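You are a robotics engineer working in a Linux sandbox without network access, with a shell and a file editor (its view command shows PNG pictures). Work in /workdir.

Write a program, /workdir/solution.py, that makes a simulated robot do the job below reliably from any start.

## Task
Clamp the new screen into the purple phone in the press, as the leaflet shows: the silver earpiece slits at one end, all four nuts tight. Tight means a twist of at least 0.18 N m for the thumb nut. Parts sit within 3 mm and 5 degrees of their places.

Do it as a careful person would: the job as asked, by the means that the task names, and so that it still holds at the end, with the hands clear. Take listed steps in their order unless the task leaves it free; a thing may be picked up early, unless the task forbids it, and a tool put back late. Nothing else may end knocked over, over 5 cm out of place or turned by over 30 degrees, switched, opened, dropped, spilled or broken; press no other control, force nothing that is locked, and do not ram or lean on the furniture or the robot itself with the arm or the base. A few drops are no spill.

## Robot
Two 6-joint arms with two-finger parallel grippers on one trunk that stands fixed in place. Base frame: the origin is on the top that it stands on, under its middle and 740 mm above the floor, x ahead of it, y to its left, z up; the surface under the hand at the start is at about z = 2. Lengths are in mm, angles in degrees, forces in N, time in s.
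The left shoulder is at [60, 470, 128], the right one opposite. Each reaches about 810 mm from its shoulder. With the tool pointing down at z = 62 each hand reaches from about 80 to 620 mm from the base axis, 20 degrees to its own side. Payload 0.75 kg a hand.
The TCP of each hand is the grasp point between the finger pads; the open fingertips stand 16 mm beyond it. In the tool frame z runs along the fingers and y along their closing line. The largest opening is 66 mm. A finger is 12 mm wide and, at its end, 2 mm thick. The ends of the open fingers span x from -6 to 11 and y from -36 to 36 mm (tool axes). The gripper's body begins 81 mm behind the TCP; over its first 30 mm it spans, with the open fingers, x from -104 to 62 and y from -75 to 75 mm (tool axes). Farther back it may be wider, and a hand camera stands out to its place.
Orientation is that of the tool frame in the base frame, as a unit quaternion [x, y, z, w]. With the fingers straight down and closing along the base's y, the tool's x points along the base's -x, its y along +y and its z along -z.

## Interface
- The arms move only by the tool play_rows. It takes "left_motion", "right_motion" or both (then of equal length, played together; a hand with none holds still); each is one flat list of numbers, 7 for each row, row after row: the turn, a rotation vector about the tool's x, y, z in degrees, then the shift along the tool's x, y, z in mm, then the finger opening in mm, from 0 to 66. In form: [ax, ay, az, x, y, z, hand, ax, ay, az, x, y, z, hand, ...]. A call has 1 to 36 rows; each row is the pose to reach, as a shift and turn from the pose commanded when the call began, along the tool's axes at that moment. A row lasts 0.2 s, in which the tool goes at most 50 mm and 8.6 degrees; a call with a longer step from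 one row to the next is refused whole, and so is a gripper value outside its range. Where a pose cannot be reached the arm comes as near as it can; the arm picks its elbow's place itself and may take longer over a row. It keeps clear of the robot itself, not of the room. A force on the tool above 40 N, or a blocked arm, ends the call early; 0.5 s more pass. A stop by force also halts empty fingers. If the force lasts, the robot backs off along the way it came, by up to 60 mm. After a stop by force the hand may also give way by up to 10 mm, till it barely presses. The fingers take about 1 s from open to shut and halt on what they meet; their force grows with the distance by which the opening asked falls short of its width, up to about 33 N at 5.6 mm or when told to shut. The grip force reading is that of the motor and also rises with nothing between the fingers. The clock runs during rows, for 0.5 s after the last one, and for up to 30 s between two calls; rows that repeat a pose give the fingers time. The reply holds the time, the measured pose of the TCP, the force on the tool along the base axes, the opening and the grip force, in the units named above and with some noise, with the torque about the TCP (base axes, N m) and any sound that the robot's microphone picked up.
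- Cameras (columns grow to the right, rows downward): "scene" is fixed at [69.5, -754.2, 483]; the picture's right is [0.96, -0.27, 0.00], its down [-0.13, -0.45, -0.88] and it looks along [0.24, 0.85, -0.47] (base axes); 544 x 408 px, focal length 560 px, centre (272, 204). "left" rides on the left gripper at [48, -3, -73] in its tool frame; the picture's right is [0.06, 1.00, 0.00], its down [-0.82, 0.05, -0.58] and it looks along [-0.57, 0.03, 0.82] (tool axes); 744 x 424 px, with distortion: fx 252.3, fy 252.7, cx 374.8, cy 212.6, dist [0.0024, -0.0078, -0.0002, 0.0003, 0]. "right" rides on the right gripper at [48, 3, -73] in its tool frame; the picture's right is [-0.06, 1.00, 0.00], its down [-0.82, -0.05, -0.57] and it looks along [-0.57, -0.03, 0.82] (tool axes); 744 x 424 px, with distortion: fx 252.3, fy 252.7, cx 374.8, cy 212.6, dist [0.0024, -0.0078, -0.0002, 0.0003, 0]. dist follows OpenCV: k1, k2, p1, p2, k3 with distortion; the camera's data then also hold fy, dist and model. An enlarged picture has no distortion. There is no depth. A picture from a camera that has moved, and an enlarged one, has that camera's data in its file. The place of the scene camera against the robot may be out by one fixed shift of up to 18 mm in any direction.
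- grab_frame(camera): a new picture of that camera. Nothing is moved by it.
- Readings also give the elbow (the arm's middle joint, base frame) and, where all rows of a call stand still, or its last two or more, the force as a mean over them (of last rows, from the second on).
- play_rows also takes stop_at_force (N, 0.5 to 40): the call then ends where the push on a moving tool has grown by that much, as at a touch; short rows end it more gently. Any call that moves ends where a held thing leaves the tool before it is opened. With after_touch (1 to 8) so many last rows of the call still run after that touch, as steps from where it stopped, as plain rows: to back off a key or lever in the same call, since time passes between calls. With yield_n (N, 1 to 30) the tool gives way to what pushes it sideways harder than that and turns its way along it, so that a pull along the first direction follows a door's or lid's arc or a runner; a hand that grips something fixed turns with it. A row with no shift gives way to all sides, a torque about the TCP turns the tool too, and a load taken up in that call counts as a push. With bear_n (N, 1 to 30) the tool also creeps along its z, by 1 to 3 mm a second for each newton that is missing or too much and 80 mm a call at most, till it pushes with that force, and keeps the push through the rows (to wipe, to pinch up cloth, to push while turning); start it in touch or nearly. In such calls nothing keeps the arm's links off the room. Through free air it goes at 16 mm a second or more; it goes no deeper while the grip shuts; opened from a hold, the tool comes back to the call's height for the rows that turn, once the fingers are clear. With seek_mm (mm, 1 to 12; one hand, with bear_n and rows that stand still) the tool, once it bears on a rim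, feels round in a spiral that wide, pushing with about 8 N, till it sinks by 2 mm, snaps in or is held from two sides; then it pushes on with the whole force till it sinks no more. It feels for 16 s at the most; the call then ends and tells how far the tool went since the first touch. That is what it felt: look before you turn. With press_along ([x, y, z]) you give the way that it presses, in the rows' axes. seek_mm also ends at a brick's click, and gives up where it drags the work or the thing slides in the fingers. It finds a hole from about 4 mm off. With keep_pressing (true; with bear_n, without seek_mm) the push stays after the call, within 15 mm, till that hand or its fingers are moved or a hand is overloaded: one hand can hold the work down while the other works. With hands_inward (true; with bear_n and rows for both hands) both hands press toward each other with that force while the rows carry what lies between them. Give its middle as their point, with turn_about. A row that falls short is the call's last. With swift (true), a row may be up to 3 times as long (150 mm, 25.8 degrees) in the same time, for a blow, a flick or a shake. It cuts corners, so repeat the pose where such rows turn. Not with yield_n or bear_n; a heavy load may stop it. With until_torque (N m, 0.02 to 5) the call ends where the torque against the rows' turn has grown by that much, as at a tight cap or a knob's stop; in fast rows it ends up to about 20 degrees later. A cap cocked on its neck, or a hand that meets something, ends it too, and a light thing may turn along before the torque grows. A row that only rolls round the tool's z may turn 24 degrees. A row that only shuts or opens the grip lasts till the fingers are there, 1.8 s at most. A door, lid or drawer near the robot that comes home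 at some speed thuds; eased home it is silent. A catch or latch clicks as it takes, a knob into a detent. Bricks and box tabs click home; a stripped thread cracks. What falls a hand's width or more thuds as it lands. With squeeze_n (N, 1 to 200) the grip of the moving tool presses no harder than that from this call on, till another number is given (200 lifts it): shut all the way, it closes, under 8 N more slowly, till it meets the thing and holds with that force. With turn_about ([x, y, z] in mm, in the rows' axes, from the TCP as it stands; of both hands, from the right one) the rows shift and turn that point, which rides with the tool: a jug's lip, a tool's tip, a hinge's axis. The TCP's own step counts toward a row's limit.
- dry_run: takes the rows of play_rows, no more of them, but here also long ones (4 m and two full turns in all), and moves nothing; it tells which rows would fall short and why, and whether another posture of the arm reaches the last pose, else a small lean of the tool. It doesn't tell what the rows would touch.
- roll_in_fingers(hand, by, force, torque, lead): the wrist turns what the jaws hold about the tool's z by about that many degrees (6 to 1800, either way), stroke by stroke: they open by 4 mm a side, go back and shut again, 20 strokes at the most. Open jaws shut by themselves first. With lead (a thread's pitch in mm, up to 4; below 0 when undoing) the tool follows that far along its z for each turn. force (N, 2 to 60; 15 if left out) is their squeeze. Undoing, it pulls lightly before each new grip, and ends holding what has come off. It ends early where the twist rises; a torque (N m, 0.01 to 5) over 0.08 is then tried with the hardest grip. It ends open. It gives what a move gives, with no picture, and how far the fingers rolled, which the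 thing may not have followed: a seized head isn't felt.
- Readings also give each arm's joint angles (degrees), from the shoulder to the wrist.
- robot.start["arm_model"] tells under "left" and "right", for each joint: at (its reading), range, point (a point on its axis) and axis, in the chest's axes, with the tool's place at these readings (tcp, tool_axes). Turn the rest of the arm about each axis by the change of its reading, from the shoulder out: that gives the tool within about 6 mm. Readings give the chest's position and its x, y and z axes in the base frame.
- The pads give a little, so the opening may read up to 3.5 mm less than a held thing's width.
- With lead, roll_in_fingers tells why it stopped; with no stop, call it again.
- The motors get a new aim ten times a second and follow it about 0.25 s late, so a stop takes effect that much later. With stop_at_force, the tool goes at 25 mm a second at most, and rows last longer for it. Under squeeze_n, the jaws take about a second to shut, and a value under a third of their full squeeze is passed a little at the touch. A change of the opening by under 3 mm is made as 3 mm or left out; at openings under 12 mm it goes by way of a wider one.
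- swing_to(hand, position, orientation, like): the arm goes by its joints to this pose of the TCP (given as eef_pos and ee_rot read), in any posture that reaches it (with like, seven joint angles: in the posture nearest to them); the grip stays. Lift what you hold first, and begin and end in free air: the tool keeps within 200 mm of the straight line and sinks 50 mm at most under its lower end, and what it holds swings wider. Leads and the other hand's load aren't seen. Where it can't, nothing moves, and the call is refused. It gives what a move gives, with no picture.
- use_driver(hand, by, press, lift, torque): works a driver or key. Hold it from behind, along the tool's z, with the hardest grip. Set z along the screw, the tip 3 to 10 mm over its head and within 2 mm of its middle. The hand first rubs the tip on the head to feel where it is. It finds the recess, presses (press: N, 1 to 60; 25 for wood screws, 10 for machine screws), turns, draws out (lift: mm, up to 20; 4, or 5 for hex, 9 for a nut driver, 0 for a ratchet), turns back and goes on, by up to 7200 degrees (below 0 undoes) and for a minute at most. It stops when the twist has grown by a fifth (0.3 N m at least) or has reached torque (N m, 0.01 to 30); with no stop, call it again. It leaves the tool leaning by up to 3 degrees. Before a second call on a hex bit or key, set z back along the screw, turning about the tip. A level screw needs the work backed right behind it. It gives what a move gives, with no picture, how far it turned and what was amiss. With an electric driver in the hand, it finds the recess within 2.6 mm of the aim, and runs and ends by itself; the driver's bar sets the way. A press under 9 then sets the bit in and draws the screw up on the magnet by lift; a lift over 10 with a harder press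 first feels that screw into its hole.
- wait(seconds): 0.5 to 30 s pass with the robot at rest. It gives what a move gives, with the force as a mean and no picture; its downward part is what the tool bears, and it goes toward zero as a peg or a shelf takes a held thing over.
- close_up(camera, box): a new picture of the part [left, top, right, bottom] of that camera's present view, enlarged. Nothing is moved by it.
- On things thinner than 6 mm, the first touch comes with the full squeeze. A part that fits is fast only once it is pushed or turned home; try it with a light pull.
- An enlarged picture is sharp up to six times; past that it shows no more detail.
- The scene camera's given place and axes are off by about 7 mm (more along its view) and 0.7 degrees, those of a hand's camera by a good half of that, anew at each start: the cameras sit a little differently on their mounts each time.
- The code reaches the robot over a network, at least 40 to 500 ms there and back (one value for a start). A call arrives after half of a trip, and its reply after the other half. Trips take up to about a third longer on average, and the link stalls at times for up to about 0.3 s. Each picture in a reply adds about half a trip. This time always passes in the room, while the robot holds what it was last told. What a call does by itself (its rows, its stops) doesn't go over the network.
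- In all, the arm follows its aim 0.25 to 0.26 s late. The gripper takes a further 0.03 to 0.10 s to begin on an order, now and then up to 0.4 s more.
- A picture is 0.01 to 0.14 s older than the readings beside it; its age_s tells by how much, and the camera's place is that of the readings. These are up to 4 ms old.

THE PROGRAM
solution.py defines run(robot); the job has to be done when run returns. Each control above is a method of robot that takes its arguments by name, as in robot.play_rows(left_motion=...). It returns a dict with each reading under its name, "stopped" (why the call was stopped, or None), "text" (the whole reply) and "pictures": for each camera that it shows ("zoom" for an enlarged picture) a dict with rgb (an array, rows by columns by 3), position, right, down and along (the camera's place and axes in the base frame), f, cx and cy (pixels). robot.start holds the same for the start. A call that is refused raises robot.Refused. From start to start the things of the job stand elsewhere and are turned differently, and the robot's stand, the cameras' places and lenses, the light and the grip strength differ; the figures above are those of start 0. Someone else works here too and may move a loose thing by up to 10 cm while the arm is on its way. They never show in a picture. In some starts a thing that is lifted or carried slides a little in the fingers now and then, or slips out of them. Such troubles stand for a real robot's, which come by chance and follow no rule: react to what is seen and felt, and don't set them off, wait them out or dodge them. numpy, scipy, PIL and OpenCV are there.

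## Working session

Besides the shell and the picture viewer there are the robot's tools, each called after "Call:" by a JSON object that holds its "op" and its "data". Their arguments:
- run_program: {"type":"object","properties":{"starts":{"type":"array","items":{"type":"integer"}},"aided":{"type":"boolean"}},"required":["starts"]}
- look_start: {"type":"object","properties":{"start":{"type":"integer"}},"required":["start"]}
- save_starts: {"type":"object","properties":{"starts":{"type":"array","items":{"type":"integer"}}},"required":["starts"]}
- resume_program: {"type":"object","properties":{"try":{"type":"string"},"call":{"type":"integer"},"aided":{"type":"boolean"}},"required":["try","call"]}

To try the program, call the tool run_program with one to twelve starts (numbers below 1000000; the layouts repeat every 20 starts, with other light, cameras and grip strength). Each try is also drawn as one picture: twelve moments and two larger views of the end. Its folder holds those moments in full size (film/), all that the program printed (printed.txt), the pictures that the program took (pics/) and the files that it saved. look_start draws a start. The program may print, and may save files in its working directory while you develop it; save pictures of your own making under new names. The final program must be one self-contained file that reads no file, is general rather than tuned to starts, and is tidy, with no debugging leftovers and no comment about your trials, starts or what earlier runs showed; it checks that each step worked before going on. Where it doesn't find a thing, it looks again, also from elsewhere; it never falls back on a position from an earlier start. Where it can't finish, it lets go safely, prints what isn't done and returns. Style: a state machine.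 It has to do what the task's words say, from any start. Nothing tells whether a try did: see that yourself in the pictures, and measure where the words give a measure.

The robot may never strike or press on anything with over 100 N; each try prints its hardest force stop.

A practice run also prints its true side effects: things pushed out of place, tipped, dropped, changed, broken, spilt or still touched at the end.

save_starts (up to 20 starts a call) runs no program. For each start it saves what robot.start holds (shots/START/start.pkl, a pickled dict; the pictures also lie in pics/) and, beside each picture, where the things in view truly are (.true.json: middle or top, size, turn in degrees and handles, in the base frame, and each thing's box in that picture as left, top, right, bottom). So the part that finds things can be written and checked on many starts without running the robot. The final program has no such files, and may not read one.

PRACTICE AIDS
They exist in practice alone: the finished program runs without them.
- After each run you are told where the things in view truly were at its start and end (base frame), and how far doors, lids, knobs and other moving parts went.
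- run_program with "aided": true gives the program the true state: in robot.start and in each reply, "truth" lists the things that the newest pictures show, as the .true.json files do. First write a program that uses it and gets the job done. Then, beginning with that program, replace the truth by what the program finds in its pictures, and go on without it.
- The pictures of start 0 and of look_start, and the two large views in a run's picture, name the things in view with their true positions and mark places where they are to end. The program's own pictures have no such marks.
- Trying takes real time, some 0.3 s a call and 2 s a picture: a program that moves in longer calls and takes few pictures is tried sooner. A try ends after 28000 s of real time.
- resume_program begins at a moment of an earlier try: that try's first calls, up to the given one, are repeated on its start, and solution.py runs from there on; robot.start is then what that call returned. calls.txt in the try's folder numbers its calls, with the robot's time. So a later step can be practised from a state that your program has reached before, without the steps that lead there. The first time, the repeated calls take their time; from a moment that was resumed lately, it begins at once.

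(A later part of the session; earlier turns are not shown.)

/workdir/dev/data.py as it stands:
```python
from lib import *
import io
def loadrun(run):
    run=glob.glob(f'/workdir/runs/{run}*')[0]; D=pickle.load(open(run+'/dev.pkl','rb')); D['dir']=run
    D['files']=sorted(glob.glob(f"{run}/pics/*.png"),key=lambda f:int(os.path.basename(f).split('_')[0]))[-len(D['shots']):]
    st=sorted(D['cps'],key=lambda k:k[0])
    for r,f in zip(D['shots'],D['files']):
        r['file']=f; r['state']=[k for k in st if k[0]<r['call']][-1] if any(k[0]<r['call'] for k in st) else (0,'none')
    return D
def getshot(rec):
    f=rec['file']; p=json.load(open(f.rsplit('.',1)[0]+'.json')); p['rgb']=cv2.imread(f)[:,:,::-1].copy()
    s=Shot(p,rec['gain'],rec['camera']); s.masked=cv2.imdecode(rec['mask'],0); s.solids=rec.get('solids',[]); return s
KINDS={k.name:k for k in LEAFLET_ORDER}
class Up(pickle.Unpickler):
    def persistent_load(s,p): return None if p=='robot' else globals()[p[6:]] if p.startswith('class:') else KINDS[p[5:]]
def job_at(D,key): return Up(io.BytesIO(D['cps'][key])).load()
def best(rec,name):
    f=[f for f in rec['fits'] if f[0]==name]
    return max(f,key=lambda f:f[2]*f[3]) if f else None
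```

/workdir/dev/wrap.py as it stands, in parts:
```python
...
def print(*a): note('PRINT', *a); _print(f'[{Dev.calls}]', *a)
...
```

Call:
{"op": "resume_program", "data": {"try": "035_start53", "call": 669}}

```text
start 53: the program ran to its end; ended at 1483 s after 87 calls; force stops 0; side effects: none; picture: runs/041_start53/film.png
truly, at the start (base frame, mm): corner stop middle [116.0, 246.0, 8.0], turned 136.0 degrees; corner stop middle [176.0, 168.0, 8.0], turned -76.0 degrees; corner stop middle [106.0, 183.0, 7.0], turned 129.0 degrees; corner stop middle [208.0, 231.0, 8.0], turned 151.0 degrees; base pad middle [321.0, 106.0, 12.0], turned -81.0 degrees; glued phone body middle [335.0, 236.0, 6.0], turned -5.0 degrees; new screen middle [320.0, -42.0, 10.0], turned -90.0 degrees; top pad middle [283.0, -227.0, 6.0], turned -101.0 degrees; pressure plate middle [121.0, -244.0, 20.0], turned 2.0 degrees; nylon spacer middle [397.0, 153.0, 7.0], turned -129.0 degrees; nylon spacer middle [311.0, 350.0, 5.0], turned 176.0 degrees; nylon spacer middle [244.0, 279.0, 7.0], turned -82.0 degrees; nylon spacer middle [387.0, 109.0, 7.0], turned -77.0 degrees; thumb nut middle [395.0, -12.0, 9.0], turned 81.0 degrees; thumb nut middle [407.0, -97.0, 9.0], turned 178.0 degrees; thumb nut middle [395.0, -166.0, 9.0], turned -134.0 degrees
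truly, at the end (base frame, mm): 
[669] Looking for the thumb nut again.
[746] Looking for the thumb nut again.
[756] Not done: 2 x thumb nut to place, 4 x thumb nut to tighten.
calls 756 sim 1483 real 455 cpu 74
```

```bash
cd /workdir; grep -vE "locate.*q0\.[0-5]|  move|hover" runs/041_start53/notes.txt | cut -c1-160 | head -60; cd dev; python3 - <<'EOF'
from data import *
D=loadrun('041_start53'); print([(s['call'],s['state'][1]) for s in D['shots']])
EOF
```

```text
[669 0] STATE seek
[669 0] PRINT Looking for the thumb nut again.
[672 1234]   locate thumb nut q0.98 n118 [158.73  42.85  59.88] gap [-1.51  5.39 29.89 -5.48 -0.91 14.33] tilt 89.9
[672 1234]   locate thumb nut q0.98 n118 [158.62  43.26  60.81] gap [-1.82  5.91 29.9  -4.25 -5.03  5.25] tilt 89.8
[672 1234]   locate thumb nut q0.98 n118 [158.54  43.6   61.58] gap [-1.96  5.89 29.91 -3.   -9.22 -3.98] tilt 89.6
[672 1234]   locate thumb nut q0.98 n118 [158.42  44.05  62.59] gap [ -2.08   5.57  29.96  -1.77 -13.3  -12.97] tilt 89.4
[672 1234]   locate thumb nut q0.95 n114 [158.26  44.73  64.08] gap [ -2.23   4.94  30.01  -0.59 -17.16 -21.48] tilt 89.1
[676 1250]   locate thumb nut q0.69 n93 [160.4   43.56  56.49] gap [ -0.5    2.45  30.04 -12.22  -5.5   20.94] tilt 90.2
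[676 1250]   locate thumb nut q0.95 n123 [158.89  43.64  60.65] gap [-1.43  4.55 29.9  -9.75 -5.76 15.09] tilt 89.8
[676 1250]   locate thumb nut q0.96 n125 [158.62  43.66  61.36] gap [-1.83  5.91 29.82 -6.03 -6.09  5.81] tilt 89.8
[676 1250]   locate thumb nut q0.96 n124 [158.34  43.67  62.1 ] gap [-2.12  6.68 29.78 -2.33 -6.43 -3.46] tilt 89.7
[676 1250]   locate thumb nut q0.93 n121 [158.02  43.7   62.95] gap [ -2.12   6.27  29.78   1.34  -6.75 -12.61] tilt 89.6
[676 1250]   locate thumb nut q0.92 n119 [157.57  43.71  64.04] gap [ -2.37   6.63  29.72   4.88  -7.09 -21.51] tilt 89.4
[677 1250] STATE choose
[677 1250] STATE survey
[682 1268]   locate thumb nut q0.89 n118 [158.38  42.44  59.62] gap [-1.35  5.06 29.59  1.9   6.59 14.06] tilt 90.0
[682 1268]   locate thumb nut q0.94 n124 [158.96  43.99  61.02] gap [-1.8   6.09 29.79 -1.69 -3.04  5.47] tilt 89.8
[682 1268]   locate thumb nut q0.96 n127 [159.53  45.49  62.35] gap [ -2.2    6.91  30.03  -5.28 -12.72  -3.2 ] tilt 89.7
[682 1268]   locate thumb nut q0.93 n122 [160.17  47.18  63.85] gap [ -2.6    7.55  30.26  -8.8  -22.21 -11.71] tilt 89.5
[688 1284]   locate thumb nut q0.65 n17 [131.91  68.53   2.15] gap [-2.42  1.52 -0.42 -1.46 -1.91 -0.85] tilt 2.9
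[688 1284]   locate thumb nut q0.81 n91 [156.98  45.64  58.36] gap [ -1.39   6.29  30.16   6.4  -19.23  12.81] tilt 90.3
[688 1284]   locate thumb nut q0.85 n96 [158.28  44.37  60.51] gap [ -1.18   6.52  29.83   1.97 -13.98   4.96] tilt 90.5
[688 1284]   locate thumb nut q0.84 n95 [159.82  42.91  63.03] gap [-0.78  6.44 29.43 -2.22 -8.92 -2.52] tilt 90.9
[688 1284]   locate thumb nut q0.72 n81 [161.7   41.18  65.99] gap [-0.3   5.9  28.8  -6.08 -4.12 -9.57] tilt 91.2
[691 1293]   locate thumb nut q0.87 n103 [158.16  45.68  59.51] gap [ -1.69   6.48  29.74   9.54 -30.18  13.95] tilt 90.0
[691 1293]   locate thumb nut q0.88 n104 [158.76  44.29  60.77] gap [ -1.45   6.45  29.78   4.98 -19.74   5.21] tilt 90.3
[691 1293]   locate thumb nut q0.90 n106 [159.2   43.29  61.68] gap [-1.3   6.63 29.8   0.26 -8.9  -3.88] tilt 90.4
[691 1293]   locate thumb nut q0.83 n98 [159.81  42.07  62.88] gap [ -0.9    6.83  29.61  -4.29   1.71 -12.68] tilt 90.9
[697 1310]   locate thumb nut q0.94 n126 [158.33  43.5   60.73] gap [-1.75  6.01 29.87 -8.05 -2.23 15.17] tilt 89.9
[697 1310]   locate thumb nut q0.94 n126 [158.15  43.72  61.41] gap [-1.75  5.52 29.83 -5.45 -5.36  5.85] tilt 89.7
[697 1310]   locate thumb nut q0.94 n126 [157.95  43.98  62.2 ] gap [-1.7   4.75 29.81 -2.87 -8.46 -3.36] tilt 89.6
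[697 1310]   locate thumb nut q0.95 n123 [157.58  44.41  63.57] gap [ -1.54   3.1   29.78  -0.46 -11.38 -11.99] tilt 89.3
[697 1310]   locate thumb nut q0.89 n116 [157.22  44.83  64.89] gap [ -1.45   1.82  29.77   1.96 -14.31 -20.67] tilt 89.1
[697 1310] STATE choose
[697 1310] STATE survey
[700 1320]   locate thumb nut q0.95 n128 [159.09  43.51  60.55] gap [-1.64  6.24 29.97 -7.63  3.11 14.99] tilt 90.0
[700 1320]   locate thumb nut q0.95 n127 [158.98  43.82  61.06] gap [-1.81  6.4  29.94 -5.46 -2.9   5.51] tilt 89.9
[700 1320]   locate thumb nut q0.95 n127 [158.87  44.13  61.55] gap [-1.89  6.32 29.96 -3.28 -8.92 -4.  ] tilt 89.8
[700 1320]   locate thumb nut q0.93 n125 [158.74  44.54  62.2 ] gap [ -1.93   5.98  29.96  -1.14 -14.84 -13.36] tilt 89.7
[700 1320]   locate thumb nut q0.92 n123 [158.52  45.18  63.21] gap [ -2.02   5.5   30.05   0.93 -20.53 -22.34] tilt 89.5
[714 1363] STATE choose
[714 1363] STATE survey
[730 1410] STATE choose
[730 1410] STATE approach thumb nut right place None cost 24.1 lean 90 shift [-8.8 15.7] at [ 2.32 12.43]
[733 1424]   locate thumb nut q0.92 n120 [158.16  43.35  60.94] gap [-0.36  1.24  0.65 -0.47 -0.93 -0.58] tilt 90.4
[733 1424] STATE drag
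[735 1427]   fingers (0,) {} w 0.0 grip 17.3
[737 1430]   sink z 71.0 miss [ 0.12  0.16 -0.19  0.43  0.01  1.84] F [0.1, 0.7, 4.0] w 0.0
[738 1431]   sink z 69.5 miss [ 0.21  0.14 -0.19  0.34  0.34  2.84] F [1.3, 5.4, 8.8] w 0.0
[739 1433]   sink z 69.5 miss [-0.1   0.2  -0.24  3.78 -2.67  3.02] F [-1.4, -11.8, 4.1] w 0.0
[740 1434]   sink z 69.5 miss [ 0.29  0.12 -0.34  5.34 -2.71  3.41] F [-0.3, -11.5, 4.7] w 0.0
[741 1435]   sink z 69.5 miss [ 0.28  0.12 -0.24  4.81 -2.27  3.42] F [-0.4, -8.9, 4.6] w 0.0
[743 1439]   fingers (33,) {} w 33.0 grip 0.0
[743 1439] STATE inspect
[746 1440] STATE seek
[746 1440] PRINT Looking for the thumb nut again.
[755 1467] STATE choose
[755 1467] STATE finish
[756 1483] PRINT Not done: 2 x thumb nut to place, 4 x thumb nut to tighten.
[(671, 'seek'), (672, 'seek'), (673, 'seek'), (675, 'seek'), (676, 'seek'), (677, 'seek'), (679, 'survey'), (681, 'survey'), (682, 'survey'), (684, 'survey'), (687, 'survey'), (688, 'survey'), (690, 'survey'), (691, 'survey'), (693, 'survey'), (696, 'survey'), (697, 'survey'), (699, 'survey'), (700, 'survey'), (702, 'survey'), (704, 'survey'), (707, 'survey'), (709, 'survey'), (711, 'survey'), (714, 'survey'), (716, 'survey'), (718, 'survey'), (720, 'survey'), (723, 'survey'), (725, 'survey'), (727, 'survey'), (730, 'survey'), (733, 'approach'), (745, 'inspect'), (746, 'inspect'), (749, 'seek'), (750, 'seek'), (751, 'seek'), (753, 'seek'), (754, 'seek'), (755, 'seek')]
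```

```bash
cd /workdir && ls && wc -l src/*.py && ls runs | tail -8
```

```text
build.py
dev
exp
pics
runs
shots
solution.py
src
src_bak_026
src_bak_032
src_bak_035
src_bak_ctx
start0
tmp
   99 src/a_geom.py
   89 src/b_shapes.py
  194 src/c_vision.py
  308 src/d_arm.py
  263 src/e_parts.py
  249 src/f_bench.py
  176 src/g_plan.py
  479 src/h_job.py
 1857 total
035_start59
035_start60
036_start55
037_start55
038_start46
039_start56
040_start54
041_start53
```

```bash
cd /workdir && cat src/h_job.py
```

```text
# ---------------------------------------------------------------------------------------------
# The job
# ---------------------------------------------------------------------------------------------

MOST_SETBACKS, MOST_SEARCHES, MOST_TRIES, MOST_STROKES, MOST_ROUNDS = 40, 3, 3, 12, 12

# Views of the press for an arm's calibration: bearing from the shoulder's side, distance, height.
PRESS_VIEWS = ((0, 150, 260), (0, 215, 140), (55, 150, 150), (125, 70, 150), (0, 60, 125), (-55, 140, 150), (-125, 70, 190))
SURVEY_SPOTS = ((-20, 240), (150, 240), (160, 60), (160, -90), (150, -230), (-20, -230), (-90, 0))

# Limits to a part's misplacement: what is aimed at, and what the task allows.
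WELL_PLACED, PLACED = (2.2, 2.2, 3.0, 3.0), (3.0, 3.0, 5.0, 5.0)

CROSSWISE, NUT_GAP, WOUND_BACK, WOUND_UP = (0, 2, 1, 3), 38.0, -150.0, 165.0
# Twists in N m: where running down ends, what counts as tight with a margin, and what is aimed at.
SNUG_TWIST, TIGHT_TWIST, FULL_TWIST = 0.12, 0.22, 0.25


class Job:
    """The state machine. Each state is a method that returns the next one, or None at the end."""

    def __init__(self, robot):
        self.robot = robot
        self.arms = [Arm(robot, 'left'), Arm(robot, 'right')]
        self.bench = Bench(self.arms, flat(250, 60, PRESS_TOP))
        self.calibrated, self.setbacks, self.searches = False, 0, 0
        self.carry, self.holding, self.target, self.source = None, False, None, None
        self.strokes, self.run_down_nuts, self.idle_twists = 0, set(), []
        self.rounds, self.tight_rounds = 0, np.zeros(len(BOLTS), int)

    def run(self, state=None):
        state = state or self.prepare
        while state:
            try:
                state = state()
            except (Setback, self.robot.Refused) as trouble:
                print(f'Setback in {state.__name__}: {trouble}')
                self.setbacks += 1
                state = self.recover if self.setbacks < MOST_SETBACKS + 5 else None
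        self.report()

    @property
    def at_hand(self):
        """The arm at work, the part that it deals with and that part's kind."""
        return self.carry.arm, self.carry.part, self.carry.part.kind

    # Getting to know the bench

    def prepare(self):
        for arm in self.arms:
            arm.errors = np.zeros(len(ERROR_SPREAD))
            arm.follow(np.linspace(arm.q, arm.joints_for(self.bench.resting_pose(arm)), 12)[1:])
        for arm in self.arms:
            for opening in (40, 60, 24, 50):
                arm.set_fingers(opening)
                if arm.find_fingers():
                    break
            else:
                raise Setback(f'the {arm.name} camera does not show the fingers')
        return self.measure_arms

    def measure_arms(self):
        """Looks at the press from all round with each arm, and learns the arms' errors from that."""
        bench, sightings = self.bench, []
        for arm in self.arms:
            bench.take_over(arm)
            arm.opening, overviews, found = WIDEST, [], 0
            for bearing, distance, height in PRESS_VIEWS:
                self.view_press(arm, bearing, distance, height if found else 260)
                sighting = self.sight_press(arm, *((30, 4, 12) if found else (60 if sightings else 160, 12, 24)))
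                if sighting:
                    sightings.append(sighting)
                    found += 1
                    bench.set_station(calibrate(self.arms, sightings, bench.press))
                if height > 180:
                    overviews.append(arm.shoot())
            if found < 5:
                raise Setback(f'the {arm.name} camera has not seen the press often enough')
            bench.balance(arm, overviews)
        self.calibrated = True
        return self.survey

    def view_press(self, arm, bearing, distance, height):
        """Goes to a view of the press, less far round it where the arm is too short or has no room."""
        centre = self.bench.origin
        lean = np.clip(np.degrees(np.arctan2(distance + 40, height + 70)) - 20, -15, 25)
        for share in (1, 0.85, 0.7, 0.55):
            toward = np.degrees(np.arctan2(*(centre - arm.shoulder)[1::-1])) + share * bearing * arm.side
            hand = hand_down(centre + rz(toward) @ (-distance, 0, height), toward, lean)
            if arm.reaches(hand) and clearance(hand, WIDEST, self.bench.obstacles()) > 10:
                break
        self.bench.travel(arm, self.bench.nearest_allowed(arm, hand))

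    def sight_press(self, arm, radius, turn, rise):
        """A sighting of the press for the calibration, or None."""
        corners = list(itertools.product((-70 - radius, 70 + radius), (-100 - radius, 100 + radius), (0,)))
        shot = arm.shoot(apply(self.bench.press, corners))
        fit = search_press(shot, self.bench.press, radius, turn, rise,
                           lambda fit: fit.quality > 0.75 and fit.count > 70 and fit.share('line') > 0.5)
        if fit is None:
            return None
        doubt = np.linalg.inv(fit.information + 1e-6 * np.eye(6)) + np.diag([0.04] * 3 + [0.2] * 3) ** 2
        return arm, arm.q, inverse(shot.camera) @ fit.frame, np.linalg.cholesky(np.linalg.inv(doubt)).T

    def survey(self):
        """Looks over the bench until all parts are known, each time from other sides."""
        for spot in SURVEY_SPOTS:
            if self.bench.missing(*LEAFLET_ORDER):
                self.bench.look_over(self.bench.origin + (*spot, 0), (0, 70, -70)[self.searches % 3])
        self.bench.disturbed = True
        self.searches += 1
        return self.choose

    def seek(self):
        """Forgets the part at hand, whose pose is no longer known, and looks for it round where it was."""
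        bench, (_, part, kind) = self.bench, self.at_hand
        print(f'Looking for the {kind.name} again.')
        spot = apply(part.frame_in(bench.press), kind.shape.middle)
        spot[2] = min(spot[2], 40)
        bench.parts.remove(part)
        self.carry, self.setbacks = None, self.setbacks + 1
        for turn in (0, 90):
            if bench.missing(kind):
                bench.look_over(spot, turn)
            if bench.missing(kind):
                bench.identify(bench.nearer_arm(spot), (kind,), spot, 10 + 0.6 * kind.shape.radius)
        return self.choose

    # One trip of a part

    def choose(self):
        """Picks the next thing to do, in the leaflet's order."""
        kind = next((kind for kind in LEAFLET_ORDER if self.bench.open_places(kind)), None)
        self.carry = None
        if self.setbacks >= MOST_SETBACKS:
            return self.finish
        if kind is None:
            return self.run_down
        if self.bench.missing(kind) and self.searches < MOST_SEARCHES:
            return self.survey
        self.carry = next_carry(self.bench, kind)
        return self.approach if self.carry else self.finish

    def approach(self):
        arm, part, kind = self.at_hand
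        planned, over_top = part.frame, kind.height - kind.tips + 5 * part.fallen
        self.bench.take_over(arm)
        arm.opening = min(kind.width + FINGER_ROOM, WIDEST)
        self.bench.travel(arm, self.bench.nearest_allowed(arm, self.taking_pose(over_top + 35)))
        if not self.see_part(14, 12):
            return self.seek
        if not part.inspected and self.bench.place_near(part) is not None:
            return self.inspect
        if (kind.misplacement(part.frame, planned) > (8, 9, 9, 8)).any():
            self.setbacks += 1
            return self.choose
        if self.carry.shift is not None:
            return self.drag
        arm.move(self.taking_pose(over_top + 9))
        if not self.see_part(4, 3):
            return self.seek
        arm.hover(self.taking_pose(over_top + 2), 1.0, tries=4)
        return self.grasp

    def see_part(self, radius, turn):
        """Finds the part anew within radius and turn of where it lay. Returns whether it is there."""
        arm, part, kind = self.at_hand
        shot = arm.shoot(kind.box(part.frame, radius + 4))
        shot.solids = PRESS.solids_at(self.bench.press) + self.bench.solids(without=part)
        fit = locate(shot, kind, part.frame, radius, turn)
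        if fit.quality > 0.5:
            part.frame = fit.frame
        return fit.quality > 0.5

    def taking_pose(self, height=0.0):
        """The hand's pose for the grip, or so high over it. In the press, the tips stay over what the part sinks into."""
        _, part, kind = self.at_hand
        hand = part.stance @ self.carry.grip
        if kind.floor and self.bench.place_near(part) is not None:
            hand = raised(hand, max(PRESS_TOP + kind.places[0][2, 3] + kind.floor + 0.6 - hand[2, 3], 0))
        return flat(*(height * unit(UP - hand[2, 1] * hand[:3, 1]))) @ hand

    def drag(self):
        """Slides the part with the shut fingertips pressed on its top."""
        arm, part, kind = self.at_hand
        touch = part.stance @ self.carry.grip
        self.bench.take_over(arm)
        self.bench.travel(arm, raised(touch, 12))
        arm.set_fingers(0)
        arm.hover(raised(touch, 4), 1.5, tries=2)
        arm.rub(touch, self.carry.shift)
        arm.move(raised(arm.hand, 15), pace=5)
        arm.set_fingers(kind.width + 8)
        part.frame, part.inspected = flat(*self.carry.shift) @ part.frame, False
        self.setbacks += 1
        return self.inspect

    def grasp(self):
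        arm, part, kind = self.at_hand
        over = arm.lower(self.taking_pose(), np.clip(0.3 * (kind.height - kind.tips), 0.65, 1.5))
        if over > 2.5:
            raise Setback(f'the fingers did not get down beside the {kind.name}')
        part.inspected = False
        arm.set_fingers(0, squeeze_n=kind.squeeze)
        if not kind.fills(arm.width):
            raise Setback(f'the fingers did not close on the {kind.name}')
        self.holding, self.source = True, part.stance
        planned = part.stance @ self.carry.grip
        self.carry.grip = inverse(part.stance) @ raised(planned, arm.hand[2, 3] - planned[2, 3])
        rise = 20 if self.bench.place_near(part) is None else kind.entry + 8
        arm.move(self.bench.nearest_allowed(arm, raised(arm.hand, rise)), pace=6)
        return self.bring

    def bring(self):
        arm, _, kind = self.at_hand
        self.target = self.bench.press @ self.carry.goal @ self.carry.grip
        over = raised(self.target, 14 + kind.entry * (self.carry.place is not None))
        if kind in (SPACER, NUT) and self.carry.place is not None:
            over = flat(*-16 * unit(over[:2, 0])) @ over
        self.bench.travel(arm, self.bench.nearest_allowed(arm, over), self.carry)
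        return self.put_down if self.carry.place is None else self.align

    def put_down(self):
        """Sets the part on a spot outside the press."""
        self.carry.arm.hover(raised(self.target, 5), 2.0, tries=2)
        self.carry.arm.sink(raised(self.target, -1.5), pace=2)
        return self.release

    def align(self):
        """Brings the part right over its place, by what the camera shows of it and of the press."""
        arm, _, kind = self.at_hand
        on_bolt = kind in (SPACER, NUT)
        for first, within in ((True, 1.0), (False, 0.5)):
            held = self.see_grip(0 if first else 1.5)
            if first or not on_bolt:
                press = self.see_press(arm.shoot(gap=kind.width), held)
            if first and on_bolt:
                press = self.see_bolt(held)
            self.target = press @ self.carry.goal @ self.carry.grip
            if np.linalg.norm(gap_between(self.target, arm.hand)[3:5]) > 30:
                raise Setback('the press has moved')
            arm.hover(raised(self.target, kind.entry + 2.5), within)
        return self.insert

    def see_grip(self, least):
        """Finds how the part lies in the fingers, where it may have slid or swung. Returns its pose.

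        A change of less than `least` mm is put down to the picture.
        """
        arm, _, kind = self.at_hand
        known, fits = arm.hand @ inverse(self.carry.grip), []
        looks = kind.squashed(arm.width + 0.8) if kind is TOP_PAD else kind
        for radius, swings, slides in ((5, (0,), (0,)), (15, (0, 8, -8, 16, -16), (0, 4, 8))):
            if not any(fit.quality > 0.65 for fit in fits):
                shot = arm.shoot(kind.box(known, radius + 1), gap=kind.width)
                fits += [locate(shot, looks, arm.hand @ pose(ry(swing), slide * UP) @ inverse(self.carry.grip),
                                radius, 0, (2, 2, 2, 2, 2, 2)) for swing in swings for slide in slides]
        best = max(fits, key=lambda fit: fit.quality)
        if best.quality < 0.5:
            raise Setback(f'the {kind.name} is not seen in the fingers')
        seen = best.frame @ flat(yaw=-yaw_of(inverse(known) @ best.frame) * (kind in (SPACER, NUT)))
        if np.abs(gap_between(seen, known) * (0.5, 0.5, 0.5, 1, 1, 1)).max() > least:
            self.carry.grip = inverse(seen) @ arm.hand
        return arm.hand @ inverse(self.carry.grip)

    def see_bolt(self, held):
        """The press's pose, shifted so that the bolt for the part at hand stands where a close look shows it."""
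        arm, _, kind = self.at_hand
        bolt = self.bench.press @ flat(*BOLTS[self.carry.place])
        shot = arm.shoot(apply(bolt, BOLT.points), gap=kind.width)
        shot.solids = kind.shape.solids_at(held, 0.5)
        fit = Fit([shot], BOLT, match(shot, BOLT, [bolt], 6, 0.25)[0][1], (0.01, 0.01, 0.01, 2, 2, 0.05), reaches=(4, 2))
        return flat(*(fit.frame - bolt)[:2, 3] * (fit.quality > 0.55 and fit.count > 20)) @ self.bench.press

    def see_press(self, shot, frame):
        """The press's pose as a shot shows it, behind the part at hand in the given pose."""
        bench, (_, part, kind) = self.bench, self.at_hand
        shot.solids = bench.solids(without=part, margin=1) + kind.shape.solids_at(frame, 1.5)
        fit = locate_press(shot, bench.press)
        if fit.quality < 0.5:
            shot.solids = kind.shape.solids_at(frame, 1.5)
            fit = search_press(shot, bench.press, 110, 20, 0, lambda fit: fit.share('top') > 0.75
                               and fit.spread.max() < 0.8 and abs(fit.frame[2, 3] - PRESS_TOP) < 2.5)
        if fit is None:
            raise Setback('the press is not seen where it stood')
        bench.press = flat(*fit.frame[:2, 3], PRESS_TOP, yaw_of(fit.frame))
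        return fit.frame

    def insert(self):
        """Lowers the part into what guides it and then home, with a wiggle where it catches."""
        arm, _, kind = self.at_hand
        home = max(kind.floor - self.carry.grip[2, 3], 0)
        for height in [kind.entry - 3.5] * (kind.entry > 5) + [home]:
            level = raised(self.target, height)
            arm.sink(raised(level, -1.5), pace=2)
            for sizes in ((1.5, 2), (2.5, 4), None):
                if arm.hand[2, 3] - level[2, 3] < (1.0 if height > home else min(0.55 * kind.entry, 2.5)):
                    break
                if sizes is None or kind is SCREEN:
                    raise Setback(f'the {kind.name} does not go in')
                arm.wiggle(*sizes)
        side, _, _, turn = kind.misplacement(*(hand @ inverse(self.carry.grip) for hand in (arm.hand, self.target)))
        if kind is SCREEN and self.carry.tries < MOST_TRIES and side + 0.7 * turn > 0.7:
            self.carry.tries += 1
            arm.move(raised(arm.hand, 8), pace=4)
            return self.align
        return self.release

    def release(self):
        arm, part, kind = self.at_hand
        arm.set_fingers(kind.width + 8)
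        rolled, self.holding, part.frame = part.fallen, False, arm.hand @ inverse(self.carry.grip)
        if rolled:
            arm.move(raised(arm.hand, 30), pace=6)
        return self.seek if rolled else self.inspect

    def inspect(self):
        """Looks at how the part lies. It counts as placed where it sits well; else it is taken again."""
        bench, (arm, part, kind) = self.bench, self.at_hand
        height = max(part.frame[2, 3] + kind.height + 15, 77)
        arm.move(bench.nearest_allowed(arm, raised(arm.hand, height - arm.hand[2, 3])), pace=8)
        if kind in SLABS:
            arm.move(bench.nearest_allowed(arm, arm.hand @ flat(x=15)))
        if not (self.see_part(6, 6) or self.see_part(16, 18)):
            return self.seek
        place = bench.place_near(part)
        if place is not None:
            seen = inverse(self.see_press(arm.shoot(), part.frame)) @ part.frame
            goal = bench.place_for(kind, place)
            misplacement = kind.misplacement(seen, goal)
            well, shift = self.see_seat(goal) if kind is SCREEN else ((misplacement < WELL_PLACED).all(), None)
            if well or part.tries >= (2 + 5 * (kind is SCREEN)) and (misplacement < PLACED).all():
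                part.place, part.frame, self.searches = place, flat(*seen[:2, 3], goal[2, 3], yaw_of(seen)), 0
                return self.choose
            print(f'The {kind.name} does not sit well.')
            part.tries += 1
            nudge = Planner(bench, part).drag(shift) if kind is SCREEN and part.tries % 5 else Carry(np.inf)
            if np.isfinite(nudge.cost) and self.setbacks < MOST_SETBACKS:
                self.carry = nudge
                return self.drag
        part.inspected = True
        self.setbacks += self.carry.place is not None
        return self.choose

    def see_seat(self, goal):
        phone = self.bench.press @ goal @ inverse(SCREEN.places[0]) @ PHONE.places[0]
        return screen_seat(self.carry.arm.shoot(PHONE.box(phone, 5)), phone)

    # The nuts

    def run_down(self):
        """Gives the next nut one stroke, until each is just on its spacer."""
        place = next((place for place in CROSSWISE if place not in self.run_down_nuts), None)
        if place is None:
            return self.tighten
        if self.strokes >= MOST_STROKES:
            return self.finish
        height = self.reach_nut(place)
        if height is None:
            return self.seek
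        arm, wanted, turned, snug = self.carry.arm, 360 * (height - 0.1) / PITCH, 0, False
        if wanted > 45:
            start = self.grip_nut(NUT.squeeze)
            snug = arm.roll(min(wanted, WOUND_UP - start), dip=0.7, until_torque=SNUG_TWIST)
            turned = arm.q[5] - start
            self.idle_twists += [arm.twist] * (not snug)
            self.let_go_nut()
        self.strokes += 1
        if turned > wanted - 110 or snug and height - PITCH * turned / 360 < 2.5:
            self.run_down_nuts.add(place)
            self.strokes = 0
        return self.run_down

    def tighten(self):
        """One crosswise round over the nuts. They are done when all are tight in two rounds running."""
        self.rounds += 1
        for place in CROSSWISE:
            if self.reach_nut(place) is None:
                return self.seek
            self.tight_rounds[place] = (self.tight_rounds[place] + 1) * (self.twist_nut() > TIGHT_TWIST)
        return self.finish if self.tight_rounds.min() >= 2 or self.rounds >= MOST_ROUNDS else self.tighten

    def twist_nut(self):
        """Turns the nut in small steps, a quarter turn at most. Returns the most twist that it stood."""
        arm, most = self.carry.arm, 0
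        self.grip_nut(200)
        centre, friction = arm.hand[:2, 3], np.median(self.idle_twists or [arm.twist + SNUG_TWIST])
        for _ in range(9):
            arm.roll(10, pace=6)
            twist = arm.twist - friction
            most = max(most, twist)
            slipping = most > TIGHT_TWIST and twist < most - 0.06 or np.linalg.norm(arm.hand[:2, 3] - centre) > 3
            if most > FULL_TWIST or slipping:
                break
        self.let_go_nut()
        return most

    def reach_nut(self, place):
        """Brings the open fingers round a nut. Returns how far it is over its seat, or None if it is gone."""
        bench, arm = self.bench, self.bench.nearer_arm(self.bench.press[:3, 3])
        nut = next(part for part in bench.parts if part.kind is NUT and part.place == place)
        self.carry, guess = Carry(0, arm, nut), nut.frame_in(bench.press)
        if np.linalg.norm(arm.hand[:3, 3] - guess[:3, 3]) > 14:
            bench.take_over(arm)
            arm.opening = NUT_GAP
            bench.travel(arm, raised(self.turning_pose(guess), 30))
        for radius in (4, 22):
            fit = locate(arm.shoot(NUT.box(guess, radius + 4)), NUT, guess, radius, 15, (2, 2, 3, 3, 3, 4))
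            height = fit.frame[2, 3] - PRESS_TOP - NUT_SEAT
            if fit.quality > 0.55 and height > -5:
                bench.press = flat(*(fit.frame[:2, 3] - guess[:2, 3])) @ bench.press
                nut.frame = flat(*nut.frame[:2, 3], NUT_SEAT + height)
                arm.hover(self.turning_pose(fit.frame), 1.0, tries=3)
                return height
        self.run_down_nuts.discard(place)
        return None

    def turning_pose(self, nut):
        """The hand's pose round a nut: deep, square to its flats, and with the wrist wound back."""
        hands = [hand_down(nut[:3, 3] - 6.5 * UP, yaw_of(nut) + yaw) for yaw in range(0, 360, NUT.period)]
        return min(hands, key=lambda hand: abs(self.carry.arm.joints_for(hand)[5] - WOUND_BACK))

    def grip_nut(self, squeeze):
        """Shuts the fingers on the nut. Returns the wrist's angle."""
        arm = self.carry.arm
        arm.set_fingers(0, squeeze_n=squeeze)
        if not NUT.fills(arm.width):
            raise Setback('the fingers have no hold on the thumb nut')
        return arm.q[5]

    def let_go_nut(self):
        """Opens the fingers and winds the wrist back."""
        arm = self.carry.arm
        arm.set_fingers(NUT_GAP)
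        back = NUT.period * round((arm.q[5] - WOUND_BACK) / NUT.period)
        if back and arm.roll(-back):
            raise Setback('the open fingers met something while winding back')

    # Setbacks, and the end

    def recover(self):
        """Lifts the hand clear. A part that it still holds is brought anew, or at last put back."""
        if not self.calibrated:
            return self.prepare if self.setbacks < MOST_TRIES else self.finish
        if self.carry is None:
            return self.choose
        bench, carry, (arm, part, kind) = self.bench, self.carry, self.at_hand
        bench.mishaps.append(arm.hand)
        if self.holding:
            arm.set_fingers(0)
        dropped = self.holding and arm.width < kind.width - 12
        if dropped:
            self.holding, part.frame = False, levelled(arm.hand @ inverse(carry.grip))
        if not self.holding:
            arm.set_fingers(kind.width + FINGER_ROOM)
        if arm.hand[2, 3] < TRAVEL_HEIGHT - 10:
            arm.move(bench.nearest_allowed(arm, raised(arm.hand, 20)), pace=6)
        if not self.holding:
            return self.seek if dropped else self.choose
        carry.tries += 1
        if carry.tries > MOST_TRIES or self.setbacks >= MOST_SETBACKS:
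            carry.goal, carry.place = inverse(bench.press) @ self.source, None
        return self.bring

    def finish(self):
        self.carry = None
        for arm in self.arms:
            self.bench.park(arm)

    def report(self):
        undone = [f'{len(self.bench.open_places(kind))} x {kind.name} to place'
                  for kind in LEAFLET_ORDER if self.bench.open_places(kind)]
        slack = (self.tight_rounds == 0).sum()
        undone += [f'{slack} x {NUT.name} to tighten'] if slack else []
        print('Not done: ' + ', '.join(undone) + '.' if undone else 'Done: the screen is clamped and all four nuts are tight.')


def run(robot):
    Job(robot).run()
```

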